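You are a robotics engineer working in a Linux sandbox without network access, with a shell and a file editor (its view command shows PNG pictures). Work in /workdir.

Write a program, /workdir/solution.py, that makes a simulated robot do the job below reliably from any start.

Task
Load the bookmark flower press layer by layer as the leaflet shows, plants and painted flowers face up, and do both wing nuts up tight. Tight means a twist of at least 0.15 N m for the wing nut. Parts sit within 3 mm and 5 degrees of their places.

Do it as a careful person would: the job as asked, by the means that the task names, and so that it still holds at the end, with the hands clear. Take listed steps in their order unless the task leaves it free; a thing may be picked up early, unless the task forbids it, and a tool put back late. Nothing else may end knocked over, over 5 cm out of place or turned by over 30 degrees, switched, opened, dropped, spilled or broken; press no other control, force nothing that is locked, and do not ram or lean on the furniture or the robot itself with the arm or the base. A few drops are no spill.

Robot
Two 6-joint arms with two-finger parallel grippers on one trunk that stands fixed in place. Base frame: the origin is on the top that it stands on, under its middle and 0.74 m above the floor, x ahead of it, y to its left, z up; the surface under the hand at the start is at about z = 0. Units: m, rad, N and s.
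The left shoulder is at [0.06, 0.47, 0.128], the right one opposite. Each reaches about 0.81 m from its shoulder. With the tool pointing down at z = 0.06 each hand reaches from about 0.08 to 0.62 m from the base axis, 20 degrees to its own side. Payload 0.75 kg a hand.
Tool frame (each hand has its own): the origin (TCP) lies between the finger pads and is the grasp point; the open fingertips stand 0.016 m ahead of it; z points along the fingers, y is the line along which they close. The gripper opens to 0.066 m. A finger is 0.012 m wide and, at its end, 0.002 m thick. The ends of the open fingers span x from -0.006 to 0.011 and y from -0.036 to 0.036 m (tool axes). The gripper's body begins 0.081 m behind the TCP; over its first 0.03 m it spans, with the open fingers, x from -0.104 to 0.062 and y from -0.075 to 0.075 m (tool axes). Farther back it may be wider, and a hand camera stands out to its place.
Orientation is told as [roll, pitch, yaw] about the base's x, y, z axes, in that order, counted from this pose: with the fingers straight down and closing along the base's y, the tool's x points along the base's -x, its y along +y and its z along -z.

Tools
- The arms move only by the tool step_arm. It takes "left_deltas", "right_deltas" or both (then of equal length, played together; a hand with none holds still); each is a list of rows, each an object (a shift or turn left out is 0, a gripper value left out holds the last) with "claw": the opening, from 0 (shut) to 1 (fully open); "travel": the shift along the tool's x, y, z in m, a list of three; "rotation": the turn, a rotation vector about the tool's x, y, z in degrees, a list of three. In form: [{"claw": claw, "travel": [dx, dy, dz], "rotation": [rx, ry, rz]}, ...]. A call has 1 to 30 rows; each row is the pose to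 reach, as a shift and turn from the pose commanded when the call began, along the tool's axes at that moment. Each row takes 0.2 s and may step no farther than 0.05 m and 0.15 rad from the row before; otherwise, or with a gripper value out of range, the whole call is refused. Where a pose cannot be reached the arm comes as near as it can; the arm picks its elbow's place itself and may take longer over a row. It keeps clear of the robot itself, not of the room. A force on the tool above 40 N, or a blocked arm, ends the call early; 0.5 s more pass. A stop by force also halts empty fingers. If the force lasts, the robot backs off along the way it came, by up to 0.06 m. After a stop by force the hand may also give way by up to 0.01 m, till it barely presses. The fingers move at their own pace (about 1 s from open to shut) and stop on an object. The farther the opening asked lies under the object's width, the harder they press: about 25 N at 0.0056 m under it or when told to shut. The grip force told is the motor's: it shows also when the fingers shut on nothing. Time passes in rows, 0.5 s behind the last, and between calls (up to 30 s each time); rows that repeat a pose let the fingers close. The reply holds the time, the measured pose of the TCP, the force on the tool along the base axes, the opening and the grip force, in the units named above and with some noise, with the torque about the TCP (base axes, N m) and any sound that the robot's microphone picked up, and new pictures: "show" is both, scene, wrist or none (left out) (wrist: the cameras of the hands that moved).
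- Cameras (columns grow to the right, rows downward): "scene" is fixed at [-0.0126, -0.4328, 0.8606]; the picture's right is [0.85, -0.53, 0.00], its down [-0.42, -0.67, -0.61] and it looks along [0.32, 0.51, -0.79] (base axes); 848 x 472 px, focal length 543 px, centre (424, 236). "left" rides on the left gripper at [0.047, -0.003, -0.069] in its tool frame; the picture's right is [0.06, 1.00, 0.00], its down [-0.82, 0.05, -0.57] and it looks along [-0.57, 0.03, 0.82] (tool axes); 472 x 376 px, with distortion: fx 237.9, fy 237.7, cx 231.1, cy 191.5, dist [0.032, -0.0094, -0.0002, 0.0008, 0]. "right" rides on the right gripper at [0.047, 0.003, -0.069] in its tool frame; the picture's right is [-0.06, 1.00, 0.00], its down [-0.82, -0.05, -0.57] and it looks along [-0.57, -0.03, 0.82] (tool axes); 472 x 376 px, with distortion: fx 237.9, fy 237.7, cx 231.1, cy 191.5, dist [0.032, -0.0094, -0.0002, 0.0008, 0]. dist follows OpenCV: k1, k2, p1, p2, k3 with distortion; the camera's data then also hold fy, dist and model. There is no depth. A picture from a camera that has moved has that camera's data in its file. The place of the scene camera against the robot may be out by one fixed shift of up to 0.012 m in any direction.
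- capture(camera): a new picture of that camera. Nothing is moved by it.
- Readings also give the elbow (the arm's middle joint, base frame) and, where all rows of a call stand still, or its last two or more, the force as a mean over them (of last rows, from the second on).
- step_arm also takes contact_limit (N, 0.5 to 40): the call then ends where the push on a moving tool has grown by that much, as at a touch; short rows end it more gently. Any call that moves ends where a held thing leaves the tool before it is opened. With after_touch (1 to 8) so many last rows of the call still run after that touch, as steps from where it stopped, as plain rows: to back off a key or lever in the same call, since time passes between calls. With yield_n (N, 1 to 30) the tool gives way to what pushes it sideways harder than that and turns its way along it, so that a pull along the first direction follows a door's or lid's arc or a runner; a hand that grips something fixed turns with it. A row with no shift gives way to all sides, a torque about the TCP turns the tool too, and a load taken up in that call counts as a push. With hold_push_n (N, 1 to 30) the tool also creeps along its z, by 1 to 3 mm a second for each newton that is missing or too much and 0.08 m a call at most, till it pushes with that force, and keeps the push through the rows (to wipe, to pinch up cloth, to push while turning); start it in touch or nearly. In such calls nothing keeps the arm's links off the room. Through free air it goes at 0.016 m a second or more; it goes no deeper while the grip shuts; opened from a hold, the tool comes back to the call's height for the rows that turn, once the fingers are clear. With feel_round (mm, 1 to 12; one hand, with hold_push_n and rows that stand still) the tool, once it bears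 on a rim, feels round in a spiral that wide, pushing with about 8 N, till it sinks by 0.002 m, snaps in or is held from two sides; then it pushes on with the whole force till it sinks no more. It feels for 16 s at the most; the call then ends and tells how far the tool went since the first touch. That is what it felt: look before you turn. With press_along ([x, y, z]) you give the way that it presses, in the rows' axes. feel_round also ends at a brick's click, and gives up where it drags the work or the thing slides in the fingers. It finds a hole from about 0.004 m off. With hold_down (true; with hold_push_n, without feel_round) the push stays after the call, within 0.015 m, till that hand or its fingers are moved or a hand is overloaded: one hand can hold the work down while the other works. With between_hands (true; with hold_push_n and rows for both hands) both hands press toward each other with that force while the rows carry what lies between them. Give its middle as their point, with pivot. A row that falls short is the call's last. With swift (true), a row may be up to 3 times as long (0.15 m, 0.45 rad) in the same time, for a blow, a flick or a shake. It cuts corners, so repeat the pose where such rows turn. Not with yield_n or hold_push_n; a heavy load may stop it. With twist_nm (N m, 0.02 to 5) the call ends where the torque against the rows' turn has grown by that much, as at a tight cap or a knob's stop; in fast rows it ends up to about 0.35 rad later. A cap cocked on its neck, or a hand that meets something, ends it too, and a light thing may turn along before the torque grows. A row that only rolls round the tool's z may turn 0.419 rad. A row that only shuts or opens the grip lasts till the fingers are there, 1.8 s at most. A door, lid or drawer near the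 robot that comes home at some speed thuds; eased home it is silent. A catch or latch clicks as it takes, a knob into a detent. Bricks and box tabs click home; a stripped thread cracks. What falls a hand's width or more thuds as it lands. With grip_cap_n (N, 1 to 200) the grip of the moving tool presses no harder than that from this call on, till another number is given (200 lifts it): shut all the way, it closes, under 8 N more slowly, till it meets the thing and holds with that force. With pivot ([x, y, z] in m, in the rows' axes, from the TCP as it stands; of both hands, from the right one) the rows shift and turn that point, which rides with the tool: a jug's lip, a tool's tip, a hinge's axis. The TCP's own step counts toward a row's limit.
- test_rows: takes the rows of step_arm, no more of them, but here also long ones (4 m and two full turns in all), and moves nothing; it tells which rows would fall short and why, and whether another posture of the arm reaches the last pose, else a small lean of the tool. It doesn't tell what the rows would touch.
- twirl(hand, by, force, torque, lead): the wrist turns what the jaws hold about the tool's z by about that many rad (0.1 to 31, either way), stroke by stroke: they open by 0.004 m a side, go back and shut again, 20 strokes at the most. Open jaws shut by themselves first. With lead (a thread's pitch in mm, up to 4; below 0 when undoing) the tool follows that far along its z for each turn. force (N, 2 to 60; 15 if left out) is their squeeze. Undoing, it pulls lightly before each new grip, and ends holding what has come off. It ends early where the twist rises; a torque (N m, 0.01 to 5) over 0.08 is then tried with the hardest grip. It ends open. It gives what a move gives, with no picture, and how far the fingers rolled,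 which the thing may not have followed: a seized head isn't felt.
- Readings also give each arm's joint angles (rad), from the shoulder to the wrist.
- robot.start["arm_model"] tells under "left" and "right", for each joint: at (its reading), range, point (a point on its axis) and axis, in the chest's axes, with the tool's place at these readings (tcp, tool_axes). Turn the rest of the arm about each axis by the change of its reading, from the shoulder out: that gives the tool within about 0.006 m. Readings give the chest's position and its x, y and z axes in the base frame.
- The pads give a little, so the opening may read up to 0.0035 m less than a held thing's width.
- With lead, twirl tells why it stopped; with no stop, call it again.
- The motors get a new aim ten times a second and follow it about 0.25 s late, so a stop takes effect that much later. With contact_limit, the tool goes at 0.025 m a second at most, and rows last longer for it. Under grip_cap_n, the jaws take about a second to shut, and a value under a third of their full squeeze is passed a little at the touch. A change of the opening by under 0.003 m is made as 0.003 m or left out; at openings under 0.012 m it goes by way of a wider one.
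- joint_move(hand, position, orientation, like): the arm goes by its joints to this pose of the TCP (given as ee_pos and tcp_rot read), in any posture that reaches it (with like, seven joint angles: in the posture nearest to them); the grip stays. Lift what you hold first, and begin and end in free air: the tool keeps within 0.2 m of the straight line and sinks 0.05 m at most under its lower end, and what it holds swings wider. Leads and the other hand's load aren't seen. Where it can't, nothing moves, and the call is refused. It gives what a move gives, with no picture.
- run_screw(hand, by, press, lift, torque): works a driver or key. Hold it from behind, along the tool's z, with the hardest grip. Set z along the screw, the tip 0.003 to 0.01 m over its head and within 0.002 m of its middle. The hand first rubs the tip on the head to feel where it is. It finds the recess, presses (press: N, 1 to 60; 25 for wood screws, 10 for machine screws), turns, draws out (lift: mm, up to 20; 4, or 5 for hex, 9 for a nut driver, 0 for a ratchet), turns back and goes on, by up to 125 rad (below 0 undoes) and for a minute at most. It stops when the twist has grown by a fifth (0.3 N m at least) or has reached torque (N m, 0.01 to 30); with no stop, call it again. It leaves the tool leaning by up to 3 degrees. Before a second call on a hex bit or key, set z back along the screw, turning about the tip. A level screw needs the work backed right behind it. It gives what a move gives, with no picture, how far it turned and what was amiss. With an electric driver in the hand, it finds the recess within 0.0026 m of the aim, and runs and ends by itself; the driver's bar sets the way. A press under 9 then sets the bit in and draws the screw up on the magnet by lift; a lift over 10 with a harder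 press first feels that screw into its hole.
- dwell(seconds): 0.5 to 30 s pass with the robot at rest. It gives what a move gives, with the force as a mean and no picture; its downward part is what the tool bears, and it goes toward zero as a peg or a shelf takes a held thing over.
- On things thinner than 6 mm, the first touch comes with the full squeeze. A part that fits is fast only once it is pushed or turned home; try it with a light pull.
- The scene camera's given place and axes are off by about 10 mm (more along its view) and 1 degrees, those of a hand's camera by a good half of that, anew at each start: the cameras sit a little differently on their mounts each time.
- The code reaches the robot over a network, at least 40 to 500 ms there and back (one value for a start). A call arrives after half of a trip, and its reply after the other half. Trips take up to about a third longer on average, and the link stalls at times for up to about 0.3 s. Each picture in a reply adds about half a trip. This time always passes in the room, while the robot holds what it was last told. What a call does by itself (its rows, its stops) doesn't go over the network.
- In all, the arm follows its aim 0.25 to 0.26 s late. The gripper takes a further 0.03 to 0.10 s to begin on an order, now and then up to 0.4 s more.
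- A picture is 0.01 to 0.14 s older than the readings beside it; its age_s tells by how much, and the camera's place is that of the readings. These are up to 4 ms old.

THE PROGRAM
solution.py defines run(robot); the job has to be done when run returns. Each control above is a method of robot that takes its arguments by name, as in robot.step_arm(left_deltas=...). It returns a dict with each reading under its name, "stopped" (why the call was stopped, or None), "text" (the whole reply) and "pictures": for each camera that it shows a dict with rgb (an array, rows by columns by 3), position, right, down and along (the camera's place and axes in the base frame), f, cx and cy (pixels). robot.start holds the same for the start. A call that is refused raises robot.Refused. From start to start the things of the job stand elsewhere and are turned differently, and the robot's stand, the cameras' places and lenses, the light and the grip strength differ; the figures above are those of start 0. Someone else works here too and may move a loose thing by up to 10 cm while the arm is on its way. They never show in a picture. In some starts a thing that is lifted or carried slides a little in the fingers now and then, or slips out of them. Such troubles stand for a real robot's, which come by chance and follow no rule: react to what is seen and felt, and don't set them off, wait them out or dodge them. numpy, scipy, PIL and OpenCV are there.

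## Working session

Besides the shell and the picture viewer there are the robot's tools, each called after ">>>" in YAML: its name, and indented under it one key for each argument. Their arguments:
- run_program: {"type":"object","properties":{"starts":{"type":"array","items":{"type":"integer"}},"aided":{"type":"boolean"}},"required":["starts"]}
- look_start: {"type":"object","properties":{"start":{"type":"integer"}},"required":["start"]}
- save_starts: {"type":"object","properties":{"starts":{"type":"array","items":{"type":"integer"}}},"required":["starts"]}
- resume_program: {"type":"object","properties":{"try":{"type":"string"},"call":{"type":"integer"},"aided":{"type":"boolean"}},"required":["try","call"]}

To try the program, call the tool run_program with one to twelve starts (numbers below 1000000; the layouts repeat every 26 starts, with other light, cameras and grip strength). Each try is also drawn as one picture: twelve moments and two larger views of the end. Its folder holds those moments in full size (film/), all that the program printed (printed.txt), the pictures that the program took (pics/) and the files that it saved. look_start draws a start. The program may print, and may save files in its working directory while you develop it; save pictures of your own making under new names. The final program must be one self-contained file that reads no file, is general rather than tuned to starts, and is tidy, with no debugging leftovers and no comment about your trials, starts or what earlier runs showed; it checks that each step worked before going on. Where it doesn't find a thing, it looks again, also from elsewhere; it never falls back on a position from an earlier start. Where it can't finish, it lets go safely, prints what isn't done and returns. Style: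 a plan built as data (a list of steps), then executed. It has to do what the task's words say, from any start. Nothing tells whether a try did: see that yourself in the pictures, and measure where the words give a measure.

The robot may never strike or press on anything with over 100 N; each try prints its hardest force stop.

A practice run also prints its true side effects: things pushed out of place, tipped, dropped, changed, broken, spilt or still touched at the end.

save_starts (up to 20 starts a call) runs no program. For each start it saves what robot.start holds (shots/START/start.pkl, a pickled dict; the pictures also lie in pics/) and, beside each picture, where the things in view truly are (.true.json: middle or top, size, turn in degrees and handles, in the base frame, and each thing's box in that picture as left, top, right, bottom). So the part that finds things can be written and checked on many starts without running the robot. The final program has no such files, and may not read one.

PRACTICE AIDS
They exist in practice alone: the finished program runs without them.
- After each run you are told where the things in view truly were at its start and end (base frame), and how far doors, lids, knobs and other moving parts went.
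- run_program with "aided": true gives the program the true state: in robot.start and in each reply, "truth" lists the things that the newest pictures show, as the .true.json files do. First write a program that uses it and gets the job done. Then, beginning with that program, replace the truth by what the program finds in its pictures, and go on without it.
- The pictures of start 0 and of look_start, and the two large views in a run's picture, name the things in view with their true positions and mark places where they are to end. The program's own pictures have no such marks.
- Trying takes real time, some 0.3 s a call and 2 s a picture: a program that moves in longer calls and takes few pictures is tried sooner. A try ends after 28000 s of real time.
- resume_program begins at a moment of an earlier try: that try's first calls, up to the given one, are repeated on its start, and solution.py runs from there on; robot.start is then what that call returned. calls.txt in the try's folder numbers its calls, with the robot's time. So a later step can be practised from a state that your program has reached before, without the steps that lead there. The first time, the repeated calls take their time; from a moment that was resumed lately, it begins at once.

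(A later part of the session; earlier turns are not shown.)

```bash
cd /workdir; cat src/n_nuts.py src/o_screw.py src/z_main.py
```

```text
# ---------------------------------------------------------------- standing the wing nuts up

class NutHandler(Loader):
    """Fetches a wing nut; one that lies on its side is first stood up, so that it can be taken from above."""

    WIDTH, OPENING = 0.0327, 0.045
    LEANS = np.radians([-38, -30, -15, 0, 15, 30, 38, 46])
    HEADINGS = np.radians(np.arange(0, 360, 30))
    SPOTS = [(x, side * y) for side in (-1, 1) for x, y in
             ((-0.11, 0.08), (-0.11, 0.125), (-0.135, 0.1), (-0.08, 0.135), (0.07, 0.11), (0.08, 0.05))]

    def own_arm(self, end):
        return next(arm for arm in self.arms if arm.side == end)

    def measure_nut(self, end):
        """Looks closely and from two sides at the nut that lies handiest for this end, and gives it."""
        for _ in range(6):
            part = max(self.known('wing nut'), key=lambda nut: end * nut.pose[1, 3] + (nut.pose[2, 2] > 0.9))
            self.parts.remove(part)
            choices = []
            for arm, heading in itertools.product(self.arms, self.HEADINGS):
                over = flat_frame(*part.middle, heading)
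                looks = [over @ tool_at((0.015, 0, 0.05), 0.0, lean) for lean in (-0.3, 0.25)]
                cost = sum(self.strain(arm, look, self.OPENING) for look in looks) + 0.3 * (arm not in self.busy)
                choices.append((cost + 0.1 * abs(wrap(heading + arm.side)), arm, looks))
            cost, arm, looks = min(choices, key=lambda choice: choice[0])
            if cost == np.inf:
                raise Trouble('a wing nut lies where no hand can get over it')
            self.use(arm)
            sightings = []
            for look in looks:
                seen = self.note(arm.over_to(look, claw=self.OPENING), 'wing nut')
                sightings += [new for new in seen if np.linalg.norm((new.middle - part.middle)[:2]) < 0.025][:1]
                if not sightings:
                    break
            if len(sightings) == 2:
                nut = sightings[1]
                nut.views = [sighting.view for sighting in sightings]
                pose, share = fit_nut(nut.views, [guess for s in sightings for guess in [s.pose] + s.guesses[:4]])
                trace('nut', pose[:3, 3] * 1e3, 'axis', pose[:3, 2], 'wings', pose[:3, 0], '%.2f' % share)
                if share > 0.55:
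                    nut.pose = pose
                    return nut
        raise Trouble('the wing nut is not to be made out')

    def tip_grasp(self, arm, pose, flip, lean):
        """The grasp across the ends of both wings, with the fingers clear of the floor."""
        slope = np.arcsin(flip * pose[2, 0])
        askew = np.clip(slope, -0.25, 0.25) * (abs(pose[2, 2]) < 0.9)
        over = flat_frame(*apply(pose, [0, 0, NUT.GRIP_HEIGHT]), yaw_of(pose) - flip * np.pi / 2)
        over = over @ frame(turn([slope - askew, 0, 0])) @ frame(None, (0, 0, -self.WIDTH / 2 * abs(np.sin(askew))))
        if pose[2, 2] > 0.9 and lean == 0:
            deep, shallow = np.array([0, 0, TIP - 0.007]), np.array([0, 0, TIP - 0.004])
        else:
            deep, shallow = np.array([0.003, 0, TIP - 0.006]), np.array([0.003 + 0.005 * np.sign(lean), 0, TIP])
        for point in np.linspace(deep, shallow, 13):
            tool = over @ tool_at((0, 0, 0), 0.0, lean) @ frame(None, -point)
            if headroom(apply(tool, finger_points(self.WIDTH + 0.004, [0, 0.004]))) > 0.0004:
                break
        grasp = Grasp(arm, tool, pose, self.WIDTH, self.OPENING, 150 * max(0.0, point[2] - TIP + 0.002))
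        grasp.lean, grasp.flip = lean, flip
        return grasp

    def nut_grasps(self, nut):
        """The grasps of a nut that can be made, the easiest first."""
        view = nut.view.copy()
        NUT.hide(view, nut.pose, 2)
        grasps = []
        for arm, flip, lean in itertools.product(self.arms, (1, -1), self.LEANS):
            grasp = self.tip_grasp(arm, nut.pose, flip, lean)
            grasp.cost += self.strain(arm, grasp.tool, grasp.opening, nut) + 0.1 * (arm not in self.busy)
            if grasp.cost < np.inf and arm.slack(shifted(grasp.tool, [0, 0, 0.09])) > 0.05:
                grasp.cost += 4 * cluttered(view, apply(grasp.tool, finger_points(grasp.opening, [0, 0.004])))
                grasps.append(grasp)
        return sorted(grasps, key=lambda grasp: grasp.cost)

    @staticmethod
    def standing_lean(held):
        """The lean of the tool at which the nut in its fingers is upright."""
        return float(np.arctan2(-held[0, 2], -held[2, 2]))

    @staticmethod
    def set_down_pose(held, spot, heading, lean, gap):
        """The tool's pose with the held nut, or else the fingers, just over a spot of the mat."""
        tool = tool_at((0, 0, 0), heading, lean)
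        lowest = apply(tool, np.vstack([apply(held, NUT.points), finger_points(gap, [0])]))[:, 2].min()
        middle = apply(tool @ held, NUT.MIDDLE)
        return shifted(tool, [spot[0] - middle[0], spot[1] - middle[1], MAT_TOP + 0.0003 - lowest])

    def set_downs(self, grasp, nut, end, tilt):
        """The places where a nut can be put down at this tilt and be taken on from, the easiest first."""
        arm = grasp.arm
        wanted = wrap(self.standing_lean(grasp.held) + tilt)
        lean = float(np.clip(wanted, self.LEANS[0], self.LEANS[-1]))
        if abs(wanted - lean) > 0.4:
            return []
        others = [block for block in self.blocks(arm, nut)]
        places = []
        for spot, heading in itertools.product(self.spots, self.HEADINGS):
            if min(block.distance(np.array([[*spot, 0.015]])) for block in others) < 0.03:
                continue
            tool = self.set_down_pose(grasp.held, spot, heading, lean, self.WIDTH)
            cost = 4 * abs(wanted - lean) + self.strain(arm, tool, self.OPENING, nut)
            if cost == np.inf:
                continue
            if tilt == 0:
                onward = [(self.own_arm(end), tool_at((*spot, 0.028), heading + yaw)) for yaw in (0, np.pi)]
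            else:
                lying = tool @ frame(turn([0, lean - wanted, 0])) @ grasp.held
                lying[:3, 3] += [*spot, MAT_TOP + 0.007] - apply(lying, NUT.MIDDLE)
                onward = [(arm, way.tool) for flip in (1, -1) for steep in self.LEANS[[0, -1]]
                          for way in [self.tip_grasp(arm, lying, flip, steep)]
                          if abs(self.standing_lean(way.held)) < 1.0]
            cost += min((self.strain(hand, pose, self.OPENING, nut) for hand, pose in onward), default=np.inf)
            if cost < np.inf:
                places.append((cost + 0.1 * abs(wrap(yaw_of(tool) - yaw_of(grasp.tool))), spot, heading, lean))
        return sorted(places)

    def plan_shift(self, nut, grasps, end):
        """The grasp and the tilt for putting a nut down upright or, failing that, on its side in a handier way."""
        for tilts in ((0,), (np.pi / 2, -np.pi / 2)):
            options = []
            for grasp, tilt in itertools.product(grasps, tilts):
                wanted = wrap(self.standing_lean(grasp.held) + tilt)
                beyond = abs(wanted - np.clip(wanted, self.LEANS[0], self.LEANS[-1]))
                options.append((grasp.cost + 4 * beyond + 0.2 * abs(wanted), grasp, tilt))
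            for _, grasp, tilt in sorted(options, key=lambda option: option[0])[:6]:
                if self.set_downs(grasp, nut, end, tilt):
                    return grasp, tilt
        raise Trouble('a wing nut lies where no hand can take it')

    def take_nut(self, nut, grasp, force):
        """Picks the nut up; tells whether it was still where it had been measured."""
        arm = grasp.arm
        self.use(arm)
        self.parts.remove(nut)
        view = arm.over_to(shifted(grasp.tool, [0, 0, 0.03]), claw=grasp.opening)
        if fit_outline([view], NUT, nut.pose, 0.3 * NUT_SPREAD, (4, 3, 2, 2))[1] < 0.5:
            self.note(view, 'wing nut')
            return False
        pose, _, _ = fit_outline([view], NUT, nut.pose, np.array([0.002] * 2 + [0.0005] + [0.02] * 3), (4, 3, 2, 2))
        trace('take nut', arm.hand, 'lean', np.degrees(grasp.lean), 'moved', difference(pose, nut.pose) * 1e3, 'grip', apply(grasp.held, [0, 0, NUT.GRIP_HEIGHT]) * 1e3, grasp.cost)
        grasp.tool = pose @ inverse(grasp.held)
        self.close_on(grasp, force)
        self.carried = grasp
        self.see_held(grasp, NUT, arm.go_and_look(shifted(arm.pose, [0, 0, 0.025]), pace=0.008))
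        return True

    def put_nut_down(self, grasp, end, tilt):
        arm = grasp.arm
        for _ in range(5):
            places = self.set_downs(grasp, None, end, tilt) or self.set_downs(grasp, None, end, np.pi / 2) \
                or self.set_downs(grasp, None, end, -np.pi / 2)
            if not places:
                break
            cost, spot, heading, lean = places[0]
            trace('set down', spot, np.degrees([heading, lean, self.standing_lean(grasp.held), tilt]), cost)
            view = arm.over_to(shifted(self.set_down_pose(grasp.held, spot, heading, lean, self.WIDTH), [0, 0, 0.03]))
            self.see_held(grasp, NUT, view)
            NUT.hide(view, view.tool @ grasp.held)
            around = np.vstack([radius * circle(24)[0] for radius in (0.008, 0.016, 0.024)]) + [*spot, MAT_TOP]
            if cluttered(view, around) > 0.08:
                self.spots.remove(spot)
                continue
            tool = self.set_down_pose(grasp.held, spot, heading, lean, self.WIDTH)
            arm.go(shifted(tool, [0, 0, 0.001]), pace=0.005)
            arm.settle(tool, [apply(grasp.held, NUT.MIDDLE)], (0.003, 0.0005, 0.05), tries=6)
            self.carried = None
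            arm.grip(self.WIDTH + 0.006)
            arm.grip(self.OPENING)
            self.note(arm.go_and_look(shifted(arm.pose, [0, 0, 0.04]), pace=0.008), 'wing nut')
            return
        raise Trouble('there is no free spot for the wing nut')

    def fetch_nut(self, end):
        """Ends with a nut held upright, from above, by the arm on that side."""
        self.spots = list(self.SPOTS)
        for _ in range(8):
            nut = self.measure_nut(end)
            grasps = self.nut_grasps(nut)
            ready = [grasp for grasp in grasps if grasp.arm.side == end and grasp.lean == 0 and grasp.cost < 1.0]
            if ready and nut.pose[2, 2] > 0.98:
                if self.take_nut(nut, ready[0], 15):
                    return ready[0]
                continue
            grasp, tilt = self.plan_shift(nut, grasps, end)
            if self.take_nut(nut, grasp, 10):
                self.put_nut_down(grasp, end, tilt)
        raise Trouble('the wing nut does not come to stand upright')


# ---------------------------------------------------------------- doing the wing nuts up

class Fastener(NutHandler):
    """Starts a wing nut on its bolt, then runs it down and tightens it while the other hand holds the press.

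    A grip on the wings' ends twists out too early, so the fingers stand between the wings and push their faces.
    """

    PUSH_GAP, CLEAR_GAP, FINGER_MIDDLE, PUSH_ANGLE = 0.018, 0.043, 0.002, 0.75
    TOOL_OVER_NUT = 0.0208
    ROLLS = (-2.6, 2.6)
    PITCH = 0.001
    SNUG, TIGHT = 0.12, 0.42

    def over_bolt(self, arm, end, roll):
        """The tool straight down over a bolt, with its last joint at this angle."""
        place = (*self.bolt(end)[:2], 0.09)
        joints = arm.joints_for(tool_at(place, 0.0))
        if joints is None:
            raise Trouble(f'the {arm.hand} hand cannot reach its bolt')
        joints[5] = arm.clockwise * roll
        return tool_at(place, yaw_of(arm.pose_at(joints)) + np.pi)

    def start_nut(self, grasp, end):
        """Sets a held nut on its bolt, gives it most of a turn and lets go; gives its pose."""
        arm = grasp.arm

        def tool(bottom):
            over = self.over_bolt(arm, end, self.ROLLS[0])
            return shifted(over, np.r_[self.bolt(end)[:2], bottom] - apply(over, grasp.held[:3, 3]))

        for _ in range(5):
            view = arm.over_to(tool(BOLT_TOP + 0.035))
            self.see_held(grasp, NUT, view)
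            NUT.hide(view, view.tool @ grasp.held)
            if not self.see_press(view):
                raise Trouble('the press is not where it was')
            self.see_held(grasp, NUT, arm.go_and_look(tool(BOLT_TOP + 0.007), pace=0.008))
            for _ in range(3):
                mouths = apply(grasp.held, NUT.mouths())
                arm.settle(tool(BOLT_TOP), mouths, (0.0005, 0.0015, 0.025), above=0.004)
                if self.see_held(grasp, NUT, arm.look()) < 0.0006:
                    break
            arm.dip(mouths, BOLT_TOP - 0.002)
            self.see_held(grasp, NUT, arm.look())
            nut = arm.pose @ grasp.held
            trace('dipped', (nut[:3, 3] - self.bolt(end)) * 1e3, nut[:2, 2] * 1e3, arm.force)
            if nut[2, 3] < BOLT_TOP - 0.0008:
                self.carried = None
                self.nuts[end] = inverse(self.press) @ nut
                self.see_held(grasp, NUT, arm.look(arm.roll_to(self.ROLLS[1], 0.25, show=True)))
                nut = arm.pose @ grasp.held
                trace('started', (nut[:3, 3] - self.bolt(end)) * 1e3, nut[:2, 2] * 1e3, arm.force)
                arm.bear_down(0.0)
                arm.grip(self.CLEAR_GAP)
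                return flat_frame(*nut[:3, 3], yaw_of(nut))
            arm.rise(arm.pose[2, 3] + 0.012, pace=0.004)
        raise Trouble('the wing nut does not go onto its bolt')

    def steady_press(self, end):
        """The hand on the other side takes the top board by its end."""
        arm = self.own_arm(-end)
        top = shifted(self.press, [0, 0, self.stack_top - BASE_TOP]) @ flat_frame(0, 0, 0, (end < 0) * np.pi)
        tools = [top @ tool_at((-0.075, 0, -0.009), 0.0, lean) @ frame(None, (-0.003, 0, 0.004 - TIP))
                 for lean in (0.75, 0.6, 0.45)]
        tool = min(tools, key=lambda pose: self.strain(arm, pose, FULL_GAP, 'press'))
        self.busy.add(arm)
        before = self.press
        if not self.see_press(arm.over_to(shifted(tool, [0, 0, 0.035]), claw=FULL_GAP)):
            raise Trouble('the press is not where it was')
        moved = self.press @ inverse(before)
        self.close_on(Grasp(arm, moved @ tool, moved @ top, 2 * BOARD.half[1], FULL_GAP), 25)
        arm.bear_down(0.015)
        return arm

    def see_nut_on_bolt(self, views, guess):
        """The pose of a nut that stands on a bolt."""
        spread = np.array([0.002, 0.002, 0.002 if len(views) > 1 else 0.0007, 0.004, 0.004, 0.15])
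        turned = [guess @ flat_frame(0, 0, 0, yaw) for yaw in np.arange(0, np.pi, 0.1)]
        fits = [fit_outline(views, NUT, first, spread, (4, 3, 2, 2))[:2]
                for first in (guess, NUT.slide(views[-1], turned, 25))]
        pose, share = max(fits, key=lambda fit: fit[1])
        trace('on bolt', pose[:3, 3] * 1e3, '%.0f' % np.degrees(yaw_of(pose)), 'off %.0f' % np.degrees(wrap(yaw_of(pose) - yaw_of(guess), np.pi)), '%.2f %.2f' % (fits[0][1], fits[1][1]))
        if share < 0.5:
            raise Trouble('the wing nut does not stand on its bolt')
        return flat_frame(*pose[:3, 3], yaw_of(pose))

    def straddle(self, arm, nut, home):
        """Winds the open hand back and brings the fingers in between the wings; gives the nut's pose.

        The hand stands a little toward home, so that the strokes do not walk the press away.
        """
        first = arm.look()
        nut = self.see_nut_on_bolt([first], nut)
        roll = self.ROLLS[0] + (arm.roll + yaw_of(arm.pose) - yaw_of(nut) - self.ROLLS[0]) % np.pi
        nut = self.see_nut_on_bolt([first, arm.look(arm.roll_to(roll, 0.39, hold=3, show=True))], nut)
        heading = yaw_of(arm.pose) + np.pi + wrap(yaw_of(nut) - yaw_of(arm.pose), np.pi)
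        pull = 0.7 * (home - nut[:2, 3])
        pull *= min(1.0, 0.0017 / max(np.linalg.norm(pull), 1e-9))
        tool = tool_at(nut[:3, 3] + [*pull, self.TOOL_OVER_NUT], heading) @ frame(None, (-self.FINGER_MIDDLE, 0, 0))
        arm.settle(tool, [(0, 0, 0.009)], (0.001, 0.0015, 0.04), tries=10)
        arm.grip(self.PUSH_GAP)
        return nut

    def pushed(self, arm, nut):
        """Where the fingers have pushed a nut to."""
        yaw = yaw_of(arm.pose) + self.PUSH_ANGLE
        turned = (yaw_of(nut) - yaw) % np.pi
        return flat_frame(*nut[:2, 3], nut[2, 3] - self.PITCH * turned / (2 * np.pi), yaw)

    def spin(self, arm, pace):
        """One stroke; tells whether the nut has come to bear."""
        try:
            arm.swivel(self.ROLLS[1] - arm.roll, self.FINGER_MIDDLE, pace, twist_nm=self.SNUG)
        except Trouble as trouble:
            trace('spin', str(trouble))
            return True
        return arm.twist > self.SNUG + 0.05

    def wrench(self, arm):
        """Turns on in small steps till the twist is reached; gives the twist that the nut has borne twice."""
        twists = [0.0, 0.0]
        while min(twists[-2:]) < self.TIGHT and len(twists) < 20 and arm.roll < 2.9:
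            arm.swivel(0.03 if twists[-1] < self.TIGHT else 0.002, self.FINGER_MIDDLE, 0.015)
            twists.append(arm.twist)
            trace('wrench', 'roll %.3f' % arm.roll, 'lag', (arm.aim - arm.joints) * 1e3, 'twist %.2f' % arm.twist, 'gap %.1f' % (arm.gap * 1e3), arm.force)
        return min(twists[-2:])

    def run_down(self, arm, nut):
        """Turns a started nut till it is tight; gives its pose and the twist."""
        seat, home = self.stack_top + WASHER.height, nut[:2, 3]
        for _ in range(30):
            nut = self.straddle(arm, nut, home)
            bears = self.spin(arm, 0.135 if nut[2, 3] > seat + 0.0012 else 0.06)
            trace('stroke', 'roll %.3f' % arm.roll, 'lag', (arm.aim - arm.joints) * 1e3, 'twist %.2f' % arm.twist, 'gap %.1f' % (arm.gap * 1e3), arm.force)
            twist = self.wrench(arm) if bears else 0.0
            nut = self.pushed(arm, nut)
            arm.roll_to(arm.roll - 0.05, 0.1, hold=0)
            arm.grip(self.CLEAR_GAP)
            show_truth('nut', 'base')
            if twist >= self.TIGHT:
                return self.see_nut_on_bolt([arm.look()], nut), twist
        raise Trouble('the wing nut does not come tight')

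    def return_to_nut(self, end):
        """Brings the open hand down round a nut that is on its bolt already; gives the nut's pose."""
        arm, over = self.own_arm(end), self.over_bolt(self.own_arm(end), end, 0.0)
        self.use(arm)
        views = [arm.over_to(shifted(over, [0, 0, 0.025]), claw=self.CLEAR_GAP)]
        views.append(arm.look(arm.roll_to(self.ROLLS[1], 0.39, hold=3, show=True)))
        nut = self.see_nut_on_bolt(views, self.press @ self.nuts.pop(end))
        arm.go(frame(arm.pose[:3, :3], nut[:3, 3] + [0, 0, self.TOOL_OVER_NUT]), pace=0.006)
        return nut

    def let_go(self):
        """Opens both hands where they are and lifts them clear."""
        for arm in self.arms:
            arm.bear_down(0.0)
            arm.grip(FULL_GAP)
        for arm in self.arms:
            arm.rise(TRAVEL_HEIGHT + 0.01, pace=0.015)

    def fasten(self, end):
        """Does the wing nut at this end up tight, fetching it first if it is not on its bolt yet."""
        arm = self.own_arm(end)
        self.find_press()
        if end in self.nuts:
            nut = self.return_to_nut(end)
        else:
            nut = self.start_nut(self.fetch_nut(end), end)
            nut = self.see_nut_on_bolt([arm.look()], nut)
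        self.nuts[end] = inverse(self.press) @ nut
        self.steady_press(end)
        nut, twist = self.run_down(arm, nut)
        self.let_go()
        self.see_press(arm.look())
        self.nuts[end] = inverse(self.press) @ nut
        print(f'the {arm.hand} wing nut is tight with {twist:.2f} N m')


# ---------------------------------------------------------------- the job

RIGHT, LEFT = -1, 1

PLAN = [
    ('lay', 'card', 0),
    ('lay', 'pansy sheet', 0),
    ('lay', 'blotter', 0),
    ('lay', 'card', 0),
    ('lay', 'fern sheet', 0),
    ('lay', 'blotter', 0),
    ('lay', 'top board', 0),
    ('lay', 'washer', RIGHT),
    ('lay', 'washer', LEFT),
    ('fasten', 'wing nut', RIGHT),
    ('fasten', 'wing nut', LEFT),
    ('fasten', 'wing nut', RIGHT),
]


class Job(Fastener):
    """Carries the steps out, and takes a step up again after a mishap."""

    TRIES = 5

    def free_hands(self):
        """Puts down what is still held, then opens the hands and lifts them."""
        grasp, self.carried = self.carried, None
        if grasp is not None and grasp.arm.gap > grasp.width - 0.005:
            self.put_back(grasp)
        self.let_go()

    def carry_out(self, action, kind, end):
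        for attempt in range(self.TRIES):
            try:
                if attempt:
                    self.free_hands()
                    self.parts = []
                    self.look_at_press(end)
                return self.lay(kind, end) if action == 'lay' else self.fasten(end)
            except Trouble as trouble:
                trace('TROUBLE', trouble)
                show_truth('')
                print(f'{kind}: {trouble}')
        raise Trouble(f'the {kind} did not go into its place')


def run(robot):
    job = Job(robot)
    left = list(PLAN)
    try:
        job.calibrate()
        while left:
            trace('=== STEP', left[0])
            job.carry_out(*left[0])
            show_truth('press', left[0][1])
            left.pop(0)
            save_state(job, len(PLAN) - len(left))
    except Trouble as trouble:
        print(f'Stopped, since {trouble}. Not done:', ', '.join(f'{action} {kind}' for action, kind, _ in left))
    try:
        job.free_hands()
        for arm in job.arms:
            job.rest(arm)
    except Trouble as trouble:
        print(f'The hands may not be clear: {trouble}')
```

```bash
cd /workdir; cat src/a_geom.py src/b_view.py src/g_room.py src/w_debug.py
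```

```text
import copy
import itertools
import os
import pickle

import cv2
import numpy as np
from scipy import ndimage
from scipy.spatial.transform import Rotation


# ---------------------------------------------------------------- geometry

TOOL_DOWN = np.diag([-1.0, 1.0, -1.0])
FULL_GAP = 0.066
TIP = 0.016


def unit(v):
    v = np.asarray(v, float)
    return v / np.maximum(np.linalg.norm(v, axis=-1, keepdims=True), 1e-12)


def turn(vector):
    return Rotation.from_rotvec(vector).as_matrix()


def turn_of(matrix):
    return Rotation.from_matrix(matrix[:3, :3]).as_rotvec()


def frame(rotation=None, origin=(0.0, 0.0, 0.0)):
    pose = np.eye(4)
    if rotation is not None:
        pose[:3, :3] = rotation
    pose[:3, 3] = origin
    return pose


def flat_frame(x, y, z, yaw):
    return frame(turn([0.0, 0.0, yaw]), (x, y, z))


def shifted(pose, shift):
    return frame(pose[:3, :3], pose[:3, 3] + shift)


def inverse(pose):
    return frame(pose[:3, :3].T, -pose[:3, :3].T @ pose[:3, 3])


def apply(pose, points):
    return np.asarray(points, float) @ pose[:3, :3].T + pose[:3, 3]


def nudged(pose, change):
    """The pose shifted by change[:3] and turned about its own origin by change[3:], in the outer axes."""
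    return frame(turn(change[3:]) @ pose[:3, :3], pose[:3, 3] + change[:3])


def difference(pose, other):
    """The change that nudges other into pose."""
    return np.r_[pose[:3, 3] - other[:3, 3], turn_of(pose[:3, :3] @ other[:3, :3].T)]


def yaw_of(pose):
    return float(np.arctan2(pose[1, 0], pose[0, 0]))


def wrap(angle, period=2 * np.pi):
    return (angle + period / 2) % period - period / 2


def angle_between(a, b):
    return float(np.arccos(np.clip(unit(a) @ unit(b), -1.0, 1.0)))


def robust_fit(residuals, state, update, steps, scales, prior=None):
    """Gauss-Newton with a Cauchy loss; gives the state and its covariance.

    residuals(state) are the errors, update(state, change) moves the state, steps are small
    changes for the derivatives, scales are the loss widths of the successive rounds and
    prior(state) gives further errors, which are not made robust.
    """
    size = len(steps)
    normal = np.eye(size)
    for scale in scales:
        nearby = [update(state, change) for change in np.diag(steps)]
        error = residuals(state)
        slope = np.stack([residuals(s) - error for s in nearby], 1) / steps
        weight = 1.0 / (1.0 + (error / scale) ** 2)
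        normal = slope.T @ (slope * weight[:, None]) + 1e-9 * np.eye(size)
        pull = slope.T @ (weight * error)
        if prior is not None:
            error = prior(state)
            slope = np.stack([prior(s) - error for s in nearby], 1) / steps
            normal += slope.T @ slope
            pull += slope.T @ error
        state = update(state, -np.linalg.solve(normal, pull))
    return state, np.linalg.inv(normal)


POSE_STEPS = np.array([1e-5, 1e-5, 1e-5, 1e-4, 1e-4, 1e-4])


class Chain:
    """Kinematics of one arm, in the base frame."""

    JOINTS = [0, 1, 3, 4, 5, 6]

    def __init__(self, model, chest):
        self.home = np.array(model['at'])[self.JOINTS]
        self.limits = np.array(model['range'])[self.JOINTS]
        self.points = apply(chest, np.array(model['point'])[self.JOINTS])
        self.axes = unit(np.array(model['axis'])[self.JOINTS]) @ chest[:3, :3].T
        axes = Rotation.from_matrix(np.array(model['tool_axes']).T).as_matrix()
        self.tool = chest @ frame(axes, model['tcp'])

    def links(self, joints):
        """The tool's pose, and a point and the direction of each joint's axis."""
        moved, lines = np.eye(4), []
        for point, axis, rotation in zip(self.points, self.axes, turn(self.axes * (joints - self.home)[:, None])):
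            lines.append((apply(moved, point), moved[:3, :3] @ axis))
            moved = moved @ frame(rotation, point - rotation @ point)
        return (moved @ self.tool, *np.array(lines).transpose(1, 0, 2))

    def forward(self, joints):
        return self.links(joints)[0]

    def solve(self, target, joints):
        """The joints for a tool pose, searched from the given ones; None where there are none."""
        joints = np.array(joints, float)
        for _ in range(60):
            pose, points, axes = self.links(joints)
            slope = np.hstack([np.cross(axes, pose[:3, 3] - points), axes]).T
            error = difference(target, pose)
            if np.abs(error).max() < 2e-6:
                return joints
            change = slope.T @ np.linalg.solve(slope @ slope.T + 1e-6 * np.eye(6), error)
            joints += change * min(1.0, 0.35 / np.abs(change).max())
            joints[:5] = np.clip(joints[:5], self.limits[:5, 0], self.limits[:5, 1])
        return None


# ---------------------------------------------------------------- pictures

class View:
    """One picture with its lens; pose is the camera's frame (right, down, along) on the mat."""

    def __init__(self, picture):
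        self.rgb = np.asarray(picture['rgb'])[..., :3].astype(np.float32)
        self.height, self.width = self.rgb.shape[:2]
        self.focal = np.array([picture['f'], picture.get('fy', picture['f'])], float)
        self.centre = np.array([picture['cx'], picture['cy']], float) - 0.5
        self.dist = np.array(picture.get('dist', np.zeros(5)), float)
        axes = np.array([picture['right'], picture['down'], picture['along']], float).T
        self.told = frame(Rotation.from_matrix(axes).as_matrix(), picture['position'])
        self.pose = self.told
        self.hidden = np.zeros((self.height, self.width), np.uint8)

    def copy(self):
        twin = copy.copy(self)
        twin.hidden = self.hidden.copy()
        return twin

    def _distort(self, xy):
        k1, k2, p1, p2, k3 = self.dist
        x, y = xy[..., 0], xy[..., 1]
        r2 = np.minimum(x * x + y * y, 2.5)
        gain = 1 + r2 * (k1 + r2 * (k2 + r2 * k3))
        return np.stack([x * gain + 2 * p1 * x * y + p2 * (r2 + 2 * x * x),
                         y * gain + p1 * (r2 + 2 * y * y) + 2 * p2 * x * y], -1)

    def pixels(self, points):
        """Where points given in the camera's frame show."""
        points = np.asarray(points, float)
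        return self._distort(points[..., :2] / np.maximum(points[..., 2:], 1e-3)) * self.focal + self.centre

    def project(self, points):
        return self.pixels(apply(inverse(self.pose), points))

    def rays(self, pixels):
        """Directions in the camera's frame, with a depth of one."""
        seen = (np.asarray(pixels, float) - self.centre) / self.focal
        xy = seen.copy()
        for _ in range(5):
            xy += seen - self._distort(xy)
        return np.concatenate([xy, np.ones_like(xy[..., :1])], -1)

    def on_level(self, pixels, z):
        rays = self.rays(pixels) @ self.pose[:3, :3].T
        return self.pose[:3, 3] + rays * (z - self.pose[2, 3]) / np.minimum(rays[..., 2:], -1e-3)

    def inside(self, pixels, margin=2):
        return ((pixels >= margin) & (pixels <= [self.width - 1 - margin, self.height - 1 - margin])).all(-1)

    def clear(self, pixels):
        """Which pixels lie in the picture and are not hidden."""
        at = np.clip(np.round(pixels), 0, [self.width - 1, self.height - 1]).astype(int)
        return self.inside(pixels) & (self.hidden[at[..., 1], at[..., 0]] == 0)

    def hide(self, outline, margin=3):
        corners = np.round(np.clip(outline, -3000, 3000)).astype(np.int32)
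        cv2.fillPoly(self.hidden, [corners], 1)
        cv2.polylines(self.hidden, [corners], True, 1, 2 * margin)


def sample(image, pixels):
    """Bilinear reading of an image at pixel places of any shape."""
    where = [pixels[..., 1], pixels[..., 0]]
    if image.ndim == 2:
        return ndimage.map_coordinates(image, where, output=np.float32, order=1, mode='nearest')
    return np.stack([sample(image[..., k], pixels) for k in range(image.shape[2])], -1)


def blueness(rgb):
    return (rgb[..., 2] - rgb[..., 0]) / (rgb[..., 2] + rgb[..., 0] + 20.0)


def is_mat(rgb):
    return (blueness(rgb) > 0.2) & (rgb[..., 2] > 1.1 * rgb[..., 1]) & (rgb[..., 1] > 1.15 * rgb[..., 0])


def is_table(rgb):
    return (rgb[..., 1] > 1.07 * rgb[..., 0]) & (rgb[..., 1] > 1.0 * rgb[..., 2]) & (rgb[..., 2] > 0.75 * rgb[..., 1])


def line_points(view):
    """Points on the mat's thin pale lines, with the direction across the line at each."""
    image = view.rgb[..., 0] + 0.5 * view.rgb[..., 1]
    dx, dy, dxx, dxy, dyy = (ndimage.gaussian_filter(image, 1.2, order=order)
                             for order in ((0, 1), (1, 0), (0, 2), (1, 1), (2, 0)))
    bend = (dxx + dyy) / 2 - np.hypot((dxx - dyy) / 2, dxy)
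    rows, cols = np.nonzero(bend < -1.3)
    at = rows, cols
    angle = 0.5 * np.arctan2(2 * dxy[at], dxx[at] - dyy[at]) + np.pi / 2
    across = np.stack([np.cos(angle), np.sin(angle)], 1)
    offset = -(dx[at] * across[:, 0] + dy[at] * across[:, 1]) / bend[at]
    points = np.stack([cols, rows], 1) + offset[:, None] * across
    keep = (np.abs(offset) < 0.55) & view.inside(points, 4) & (dxx[at] + dyy[at] - bend[at] > 0.4 * bend[at])
    points, across = points[keep], across[keep]
    soft = cv2.GaussianBlur(view.rgb, (0, 0), 0.8)
    one, two = sample(soft, points + 4 * across), sample(soft, points - 4 * across)
    keep = (np.minimum(blueness(one), blueness(two)) > 0.17) & (np.minimum(one[:, 2], two[:, 2]) > 35)
    keep &= np.abs(one[:, 2] - two[:, 2]) < 0.12 * (one[:, 2] + two[:, 2])
    return points[keep], across[keep]


# ---------------------------------------------------------------- keeping clear

def box_points(low, high, step):
    """Points over the faces of a box."""
    axes = [np.linspace(a, b, int(np.ceil((b - a) / step)) + 1) for a, b in zip(low, high)]
    points = np.stack(np.meshgrid(*axes), -1).reshape(-1, 3)
    return points[(np.isclose(points, low) | np.isclose(points, high)).any(1)]


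BODY = np.vstack([box_points((-0.036, -0.075, -0.111), (0.036, 0.075, -0.081), 0.02),
                  box_points((0.035, -0.016, -0.095), (0.064, 0.016, -0.06), 0.02),
                  box_points((-0.118, -0.026, -0.16), (-0.04, 0.026, -0.1), 0.02),
                  box_points((-0.04, -0.04, -0.24), (0.04, 0.04, -0.111), 0.03)])


def finger_points(gap, depths=(0, 0.004, 0.008, 0.014, 0.021, 0.03, 0.04, 0.05, 0.065, 0.08)):
    """Points over both fingers at these distances from their ends, in the tool's frame."""
    return np.array([(x, side * (gap / 2 + y), TIP - depth) for depth in depths for side in (-1, 1)
                     for x in np.linspace(max(-0.002 - 0.35 * depth, -0.022), min(0.0085 + 0.19 * depth, 0.022), 3)
                     for y in (0, min(0.002 + 0.49 * depth, 0.025))])


class Block:
    """A box to keep clear of."""

    def __init__(self, pose, low, high):
        self.back = inverse(pose @ frame(None, (np.array(low) + high) / 2))
        self.half = (np.array(high) - low) / 2

    def distance(self, points):
        beyond = np.abs(apply(self.back, points)) - self.half
        return float((np.linalg.norm(np.maximum(beyond, 0), axis=1) + np.minimum(beyond.max(1), 0)).min())


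def floor_under(points):
    return np.where((np.abs(points[..., :2]) < MAT_HALF + 0.001).all(-1), MAT_TOP, 0.0)


def headroom(points):
    return float((points[:, 2] - floor_under(points)).min())


def cluttered(view, points):
    """The share of the points at which the picture shows something other than bare mat or table."""
    pixels = view.project(points)
    colours = sample(cv2.medianBlur(view.rgb, 5), pixels)
    taken = ~materials(colours)['ground'] & (colours.max(1) > 45) & (blueness(colours) < 0.12)
    return float((taken & view.clear(pixels)).mean())


LEAFLET = Block(frame(turn([0, np.radians(20), 0]), (MAT_HALF[0] + 0.002, 0, 0)), (0, -0.23, 0), (0.1, 0.23, 0.3))


DEBUG = {'calls': 0, 'log': None, 'views': 0, 'time': 0}


def trace(*words, view=None):
    if DEBUG.get('offline'):
        return
    if DEBUG['log'] is None:
        DEBUG['log'] = open('trace.txt', 'w', buffering=1)
        os.makedirs('views', exist_ok=True)
    text = ' '.join(np.array2string(w, precision=1 if np.abs(w).max() > 0.9 else 3, suppress_small=True, max_line_width=300)
                    if isinstance(w, np.ndarray) and w.size else str(w) for w in words)
    if view is not None:
        DEBUG['views'] += 1
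        view.number = DEBUG['views']
        state = dict(view.__dict__, rgb=view.rgb.astype(np.uint8), hidden=np.packbits(view.hidden))
        pickle.dump(state, open('views/%03d.pkl' % DEBUG['views'], 'wb'))
        text = 'v%d ' % DEBUG['views'] + text
    DEBUG['log'].write('c%d t%.0f %s\n' % (DEBUG['calls'], DEBUG['time'], text))


def record(control, arguments, reply):
    DEBUG['calls'] += 1
    DEBUG['time'] = reply.get('time', 0)
    if 'truth' in reply:
        DEBUG['truth'] = reply['truth']
    plain = ('_ee_pos', '_tcp_rot', '_contact_force', '_torque', '_finger_gap', '_grip_force', '_joint angles', '_elbow',
             'chest ', 'time:', 'joints allow', 'pictures', '_mean force', 'truth', 'taken')
    extra = [line for line in reply['text'].split('\n') if line and not any(p in line[:30] for p in plain)]
    if extra or reply['stopped']:
        trace('NOTE', control, reply['stopped'], extra)


def show_truth(*names):
    for t in DEBUG.get('truth', []):
        if any(n in t['name'] for n in names):
            trace('   TRUTH', t['name'], t['centre'], t.get('yaw'), t.get('tilt'), {k: v for k, v in t.items() if k not in ('name', 'centre', 'yaw', 'tilt', 'size', 'box', 'foot_top_z')} or '')


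class _Saver(pickle.Pickler):
    def persistent_id(self, obj):
        if obj is self.robot:
            return 'robot'
        for name, value in globals().items():
            if value is obj and name.isupper() and not isinstance(obj, (int, float, str, tuple, list, dict, np.ndarray)):
                return name
        if isinstance(obj, type) and globals().get(obj.__name__) is obj and obj.__name__ != 'Rotation':
            return obj.__name__
        return None


def save_state(job, label):
    with open('state_%s.pkl' % label, 'wb') as file:
        saver = _Saver(file)
        saver.robot = job.rig.robot
        saver.dump((DEBUG['calls'], job))
    trace('STATE', label, 'saved at call', DEBUG['calls'])


def load_state(robot, path):
    class Loader_(pickle.Unpickler):
        def persistent_load(self, name):
            return robot if name == 'robot' else globals()[name]
    DEBUG['calls'], job = Loader_(open(path, 'rb')).load()
    return job


def trace_joints(arm, rows):
    if DEBUG.get('offline'):
        return
    if 'jlog' not in DEBUG:
        DEBUG['jlog'] = open('joints.txt', 'w', buffering=1)
    last = DEBUG.get('last' + arm.hand, (arm.aim, arm.joints))
    DEBUG['last' + arm.hand] = (arm.aim.copy(), arm.joints.copy())
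    f = lambda v: ' '.join('%6.1f' % x for x in v * 1e3)
    DEBUG['jlog'].write('c%d %s n%d daim %s | dq %s | lag %s | sag %s | gap %.1f F %s\n' % (DEBUG['calls'], arm.hand[0], len(rows), f(arm.aim - last[0]), f(arm.joints - last[1]), f(arm.aim - arm.joints), f(arm.sag), arm.gap * 1e3, arm.force))
```

```bash
cd /workdir; cat src/f_find.py src/e_nut.py
```

```text
# ---------------------------------------------------------------- finding parts

SHAPES = {'card': STRIP, 'pansy sheet': STRIP, 'blotter': STRIP, 'fern sheet': STRIP,
          'top board': BOARD, 'base': BASE, 'washer': WASHER, 'wing nut': NUT}
RAIL_TOP = 0.017
ON_MAT = np.array([0.01, 0.01, 1e-5, 1e-4, 1e-4, 0.1])


class Part:
    """A thing that was seen: what it is, its pose over the mat, and the picture that showed it."""

    def __init__(self, kind, pose, view, guesses=()):
        self.kind, self.pose, self.view, self.guesses = kind, pose, view, list(guesses)
        self.shape = SHAPES[kind]

    @property
    def middle(self):
        return apply(self.pose, np.mean(self.shape.box, 0))


def materials(rgb):
    """Masks of what the colours may be made of."""
    shape = rgb.shape[:-1]
    hsv = cv2.cvtColor(np.asarray(rgb, np.float32).reshape(-1, 1, 3) / 255, cv2.COLOR_RGB2HSV).reshape(*shape, 3)
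    hue, colour, light = hsv[..., 0], hsv[..., 1], hsv[..., 2]

    def hues(low, high):
        return (hue - low) % 360 < high - low

    return {'ground': is_mat(rgb) | (is_table(rgb) & (colour > 0.1) & (colour < 0.4)),
            'wood': hues(20, 42) & (colour > 0.28) & (colour < 0.7) & (light > 0.3),
            'pink': hues(310, 370) & (colour > 0.14) & (colour < 0.42) & (light > 0.45),
            'white': (colour < 0.15) & (light > 0.55),
            'grey': (colour < 0.22) & (light > 0.25),
            'green': hues(75, 150) & (colour > 0.28),
            'violet': hues(250, 345) & (colour > 0.42) & (light > 0.3),
            'brass': hues(39, 68) & (colour > 0.62) & (light > 0.14),
            'paint': (hues(-15, 14) | hues(45, 65)) & (colour > 0.6) & (light > 0.4)}


class TopView:
    """A picture laid out flat at one height, as seen from above."""

    def __init__(self, view, z, step, reach):
        height = view.pose[2, 3] - z
        self.middle = view.pose[:2, 3] + 0.8 * height * view.pose[:2, 2]
        self.step, self.size = step, 2 * int(min(reach, 2.2 * height) / step)
        self.spots = self.place(np.stack(np.meshgrid(*[np.arange(self.size)] * 2), -1))
        points = np.concatenate([self.spots, np.full((self.size, self.size, 1), z)], -1)
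        pixels = view.project(points).astype(np.float32)
        self.rgb = cv2.remap(view.rgb, pixels[..., 0], pixels[..., 1], cv2.INTER_LINEAR)
        self.clear = view.clear(pixels) & (apply(inverse(view.pose), points)[..., 2] > 0.02)
        self.clear &= np.linalg.norm(self.spots - view.pose[:2, 3], axis=-1) < 2.6 * height

    def place(self, cells):
        return self.middle + (np.asarray(cells) - self.size / 2) * self.step

    def oblongs(self, evidence, half):
        """Places and yaws of oblongs of this size; evidence is above zero on them and below it on the ground."""
        image = np.dstack([evidence, np.maximum(evidence, 0)]).astype(np.float32) * self.clear[..., None]
        inner = tuple(int(n) | 1 for n in 2 * half / self.step)
        outer = tuple(n + 2 * int(0.008 / self.step) for n in inner)
        best, yaws = np.zeros(evidence.shape, np.float32), np.zeros(evidence.shape)
        for yaw in range(0, 180, 5):
            matrix = cv2.getRotationMatrix2D((self.size / 2, self.size / 2), yaw, 1)
            turned = cv2.warpAffine(image, matrix, evidence.shape)
            inside = cv2.boxFilter(turned, -1, inner, normalize=False, borderType=cv2.BORDER_CONSTANT)
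            around = cv2.boxFilter(turned[..., 1], -1, outer, normalize=False, borderType=cv2.BORDER_CONSTANT)
            score = (inside[..., 0] - 1.5 * (around - inside[..., 1])) / np.prod(inner)
            score = cv2.warpAffine(score, matrix, evidence.shape, flags=cv2.WARP_INVERSE_MAP | cv2.INTER_LINEAR)
            yaws[score > best] = np.radians(yaw)
            best = np.maximum(best, score)
        found = []
        while best.max() > 0.25 and len(found) < 5:
            at = np.unravel_index(best.argmax(), best.shape)
            found.append((*self.spots[at], yaws[at]))
            local = (self.spots - self.spots[at]) @ turn([0, 0, yaws[at]])[:2, :2]
            best[(np.abs(local) < half * [1.7, 1.5]).all(-1)] = 0
        return found


def shares_on(view, points):
    """How much of the points shows, and the shares of the materials there."""
    pixels = view.project(points)
    shown = view.clear(pixels) & (apply(inverse(view.pose), points)[:, 2] > 0.02)
    masks = materials(sample(view.rgb, pixels))
    return shown.mean(), {name: (mask & shown).sum() / max(shown.sum(), 1) for name, mask in masks.items()}


def slab_kind(view, pose):
    """What a slab is, told by its face; None where too little of it shows."""
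    shown, share = shares_on(view, apply(pose, STRIP.face()))
    if shown < 0.5:
        return None
    if share['pink'] > 0.75:
        return 'blotter'
    if share['white'] > 0.35 and max(share['green'], share['violet']) > 0.04:
        return 'fern sheet' if share['green'] > share['violet'] else 'pansy sheet'
    if share['wood'] > 0.5 and share['paint'] > 0.05:
        return 'top board'
    return 'card' if share['wood'] > 0.8 else None


def has_bolts(view, pose, stack_top):
    """Whether a slab at this pose has the bolts standing on it."""
    press = flat_frame(*pose[:2, 3], BASE_TOP, yaw_of(pose))
    looks = [shares_on(view, apply(press, shaft)) for shaft in Bolts(stack_top).shafts()]
    return any(shown > 0.5 and share['grey'] > 0.6 for shown, share in looks)


def fit_lying(views, shape, guess):
    """The pose of a flat part that lies still, laid level where it is so, and the share of its outline that fits."""
    pose, share, cover = fit_outline(views, shape, guess, np.array([0.01, 0.01, 0.008, 0.08, 0.08, 0.1]))
    levels = np.array([RAIL_TOP, MAT_TOP, 0.0]) + shape.height
    level = levels[np.abs(levels - pose[2, 3]).argmin()]
    if abs(level - pose[2, 3]) < 0.002 + 3 * np.sqrt(cover[2, 2]):
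        eye = views[0].pose[:3, 3]
        middle = eye + (pose[:3, 3] - eye) * (level - eye[2]) / (pose[2, 3] - eye[2])
        flat, flat_share, _ = fit_outline(views, shape, flat_frame(*middle, yaw_of(pose)),
                                          np.array([0.005, 0.005, 1e-5, 1e-4, 1e-4, 0.05]), (5, 3, 2, 1.5))
        if flat_share > share - 0.08:
            return flat, flat_share
    return pose, share


def slab_guesses(view, z):
    above = TopView(view, z, 0.002, 0.42)
    masks = materials(above.rgb)
    faces = (masks['wood'] | masks['paint'], masks['pink'], masks['white'] | masks['green'] | masks['violet'])
    return [flat_frame(x, y, z, yaw) for face in faces
            for x, y, yaw in above.oblongs(1.0 * face - (masks['ground'] & ~face), STRIP.half + 0.001)]


def find_slabs(view):
    """The boards and sheets that lie loose in a picture."""
    parts = []
    for guess in slab_guesses(view, 0.02):
        kind = slab_kind(view, guess)
        if kind is None:
            continue
        pose, share = fit_lying([view], SHAPES[kind], guess)
        if share > 0.6 and -0.002 < pose[2, 3] < 0.06 and slab_kind(view, pose) == kind:
            parts.append(Part(kind, pose, view))
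    return parts


def find_presses(view, kind, stack_top):
    """The poses at which a picture shows the press with this kind of layer on top."""
    for guess in slab_guesses(view, stack_top):
        if slab_kind(view, guess) == ('card' if kind == 'base' else kind):
            pose, share, _ = fit_outline([view], SHAPES[kind], guess, ON_MAT)
            if share > 0.5 and has_bolts(view, pose, stack_top):
                yield flat_frame(*pose[:2, 3], BASE_TOP, np.pi / 2 + wrap(yaw_of(pose) - np.pi / 2, np.pi))


def find_washers(view):
    above = TopView(view, RAIL_TOP, 0.001, 0.25)
    grey = np.float32(materials(above.rgb)['grey'] & ~is_table(above.rgb) & above.clear)
    radius = np.hypot(*np.meshgrid(*[np.arange(-16, 17)] * 2))
    face, around = (radius > 4) & (radius < 8.6), (radius > 12) & (radius < 16)
    score = cv2.filter2D(grey, -1, np.float32(face / face.sum() - around / around.sum()))
    parts = []
    for _ in range(6):
        at = np.unravel_index(score.argmax(), score.shape)
        if score[at] < 0.55:
            break
        score[np.linalg.norm(above.spots - above.spots[at], axis=-1) < 0.015] = 0
        pose, share = fit_lying([view], WASHER, flat_frame(*above.spots[at], RAIL_TOP, 0))
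        if share > 0.6 and -0.004 < pose[2, 3] < 0.06:
            parts.append(Part('washer', pose, view))
    return parts


NUT_SPREAD = np.array([0.006, 0.006, 0.006, 0.3, 0.3, 0.3])


def brass_blobs(view):
    """For each patch of brass its pixels: as they are, and with the pale glare that adjoins them."""
    soft = cv2.GaussianBlur(view.rgb, (0, 0), 0.7)
    brass = materials(soft)['brass'] & (view.hidden == 0)
    patches, count = ndimage.label(ndimage.binary_dilation(brass, iterations=2))
    warm, _ = ndimage.label(brass | ((brassiness(soft) > 0.2) & (view.hidden == 0)))
    for number in range(1, count + 1):
        patch = brass & (patches == number)
        if patch.sum() >= 15:
            yield [np.argwhere(mask)[:, ::-1].astype(float) for mask in (patch, np.isin(warm, warm[patch]))]


def fit_nut(views, guesses):
    """The best of the fits from these guesses: the pose and the share of its outline that fits."""
    fits = [fit_outline(views, NUT, guess, NUT_SPREAD, (6, 4, 3, 2, 2))[:2] for guess in guesses]
    return max(fits, key=lambda fit: fit[1], default=(None, 0.0))


def is_brass(view, pose):
    """Whether the picture is brass-coloured where a nut at this pose would show."""
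    colours = view.rgb[(NUT.mask(view, pose) > 0) & (view.hidden == 0)]
    yellow = (colours[:, 1] - colours[:, 2] > 0.645 * (colours[:, 0] - colours[:, 2])) & (brassiness(colours) > 0.2)
    return len(colours) > 20 and yellow.mean() > 0.45


def find_nuts(view, z=MAT_TOP + 0.004):
    parts = []
    for blobs in brass_blobs(view):
        if np.linalg.norm(view.on_level(blobs[0].mean(0), z) - view.pose[:3, 3]) < 0.42:
            guesses = [guess for blob in blobs for guess in NUT.guesses(view, blob, z, 4)]
            pose, share = fit_nut([view], guesses)
            if share > 0.55 and is_brass(view, pose):
                parts.append((share, Part('wing nut', pose, view, guesses)))
    parts = [part for _, part in sorted(parts, key=lambda found: -found[0])]
    return [part for rank, part in enumerate(parts)
            if all(np.linalg.norm(part.middle - better.middle) > 0.015 for better in parts[:rank])]


def brassiness(rgb):
    return (rgb[..., 0] - rgb[..., 2]) / (rgb[..., 0] + rgb[..., 2] + 20.0)


def like_nut(rgb):
    """From 0 to 1: how like brass a colour is, be it in the light or dark and greenish where it mirrors the room."""
    red, green = rgb[..., 0] - rgb[..., 2], rgb[..., 1] - rgb[..., 2]
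    deep = np.clip(10 * green / (rgb[..., 1] + rgb[..., 2] + 12) - 0.9, 0, 1)
    return deep * np.clip((green - 0.58 * red) / (0.1 * np.abs(red) + 1), 0.15, 1)


class WingNut:
    """A hub with two wings. Its frame: the middle of the hub's underside, x along the wings, z up the bore."""

    HUB = np.array([(6.4, 0.0), (6.75, 0.4), (6.75, 7.2), (6.4, 7.6)]) / 1000
    WING = np.array([(5.4, 2.0), (10.95, 2.95), (16.35, 8.9), (16.3, 14.7), (13.1, 16.55), (8.8, 13.75), (5.4, 7.85)]) / 1000
    THICKNESS = 0.003
    MIDDLE = np.array([0.0, 0.0, 0.008])
    GRIP_HEIGHT = 0.0118
    half, height, holes = np.array([0.00675, 0.01635]), 0.0166, np.zeros((1, 3))

    def __init__(self):
        wing = np.array([(x, side * self.THICKNESS / 2, z) for x, z in self.WING for side in (-1, 1)])
        self.pieces = [np.vstack([circle(20)[0] * radius + [0, 0, z] for radius, z in self.HUB]), wing, wing * [-1, 1, 1]]
        self.points = np.vstack(self.pieces)
        self.box = self.points.min(0), self.points.max(0)
        self.turns = Rotation.random(3000, random_state=0).as_matrix()
        self.widths = np.array([((self.points - self.MIDDLE) @ way.T @ circle(24)[0].T).max(0) for way in self.turns])

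    def mouths(self):
        return self.holes

    def guesses(self, view, blob, z, count):
        """Poses at this height in which the nut would be as wide in all directions as a blob of pixels."""
        middle = view.on_level(blob.mean(0), z)
        sight = middle - view.pose[:3, 3]
        across = unit(np.cross(view.pose[:3, 1], sight))
        axes = np.c_[across, np.cross(unit(sight), across), unit(sight)]
        rays = view.rays(blob) @ view.pose[:3, :3].T @ axes
        ring = circle(24)[0]
        errors = (rays / rays[:, 2:] @ ring.T).max(0) * np.linalg.norm(sight) - self.widths
        shifts = errors @ ring / 12
        errors -= shifts @ ring.T + 0.7 * errors.mean(1, keepdims=True)
        misses, poses = errors.std(1), []
        while len(poses) < count and misses.min() < 0.0015:
            best = misses.argmin()
            poses.append(frame(axes @ self.turns[best], middle + axes @ shifts[best]) @ frame(None, -self.MIDDLE))
            alike = (self.turns * self.turns[best]).sum(1)
            misses[(np.abs(alike[:, 0]) > 0.9) & (alike[:, 2] > 0.9)] = np.inf
        return poses

    def outlines(self, view, pose):
        """For each convex piece the corners of its outline: as points of the nut, and as pixels."""
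        seen = inverse(view.pose) @ pose
        for piece in self.pieces:
            pixels = view.pixels(apply(seen, piece))
            order = cv2.convexHull(pixels.astype(np.float32), returnPoints=False)[:, 0]
            yield piece[order], pixels[order]

    def hide(self, view, pose, margin=3):
        for _, pixels in self.outlines(view, pose):
            view.hide(pixels, margin)

    def mask(self, view, pose):
        inside = np.zeros_like(view.hidden)
        for _, pixels in self.outlines(view, pose):
            cv2.fillPoly(inside, [np.round(np.clip(pixels, -3000, 3000)).astype(np.int32)], 1)
        return inside

    def slide(self, view, poses, reach):
        """The pose, slid level by up to reach pixels, in which the nut best covers what looks like brass."""
        brass = np.float32(like_nut(cv2.GaussianBlur(view.rgb, (0, 0), 1.0)) * (view.hidden == 0))
        brass = np.pad(brass, reach)
        best = (-np.inf, poses[0])
        for pose in poses:
            inside = self.mask(view, pose)
            around = cv2.dilate(inside, np.ones((11, 11), np.uint8))
            if inside.sum() > 20:
                x, y, width, height = cv2.boundingRect(around)
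                pattern = np.float32(inside / inside.sum() - (around - inside) / (around - inside).sum())
                scores = cv2.matchTemplate(brass[y:y + height + 2 * reach, x:x + width + 2 * reach],
                                           pattern[y:y + height, x:x + width], cv2.TM_CCORR)
                shift = np.array(np.unravel_index(scores.argmax(), scores.shape))[::-1] - reach
                middle = apply(pose, self.MIDDLE)
                if scores.max() > best[0]:
                    best = scores.max(), shifted(pose, view.on_level(view.project(middle) + shift, middle[2]) - middle)
        return best[1]

    def find(self, view, pose, reach):
        if apply(inverse(view.pose) @ pose, self.points)[:, 2].min() < 0.02:
            return NO_EDGES
        pieces = []
        for corners, pixels in self.outlines(view, pose):
            runs = np.roll(pixels, -1, 0) - pixels
            marks = np.r_[0, np.cumsum(np.linalg.norm(runs, axis=1))]
            steps = np.linspace(0, marks[-1], 40, endpoint=False) + marks[-1] / 80
            points = np.stack([np.interp(steps, marks, np.r_[column, column[0]]) for column in corners.T], 1)
            normals = unit(runs[:, ::-1] * [1, -1])
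            pieces.append((points, normals[np.searchsorted(marks, steps) - 1], normals, (normals * pixels).sum(1)))
        points, normals = (np.vstack([piece[k] for piece in pieces]) for k in (0, 1))
        pixels = view.project(apply(pose, points))
        shown = view.clear(pixels + 2 * normals) & view.clear(pixels - 2 * normals)
        for _, _, sides, levels in pieces:
            shown &= ((pixels + 1.5 * normals) @ sides.T - levels).max(1) > 0.7
        if shown.sum() < 12:
            return NO_EDGES
        spots, rise = find_edges(view.rgb, pixels[shown], normals[shown], reach,
                                 lambda colours: 0.05 + like_nut(colours), lambda colours: 1.1 - like_nut(colours))
        return points[shown], spots, normals[shown], np.clip(rise / 8, 0, 1) * (rise > 2)


NUT = WingNut()
```

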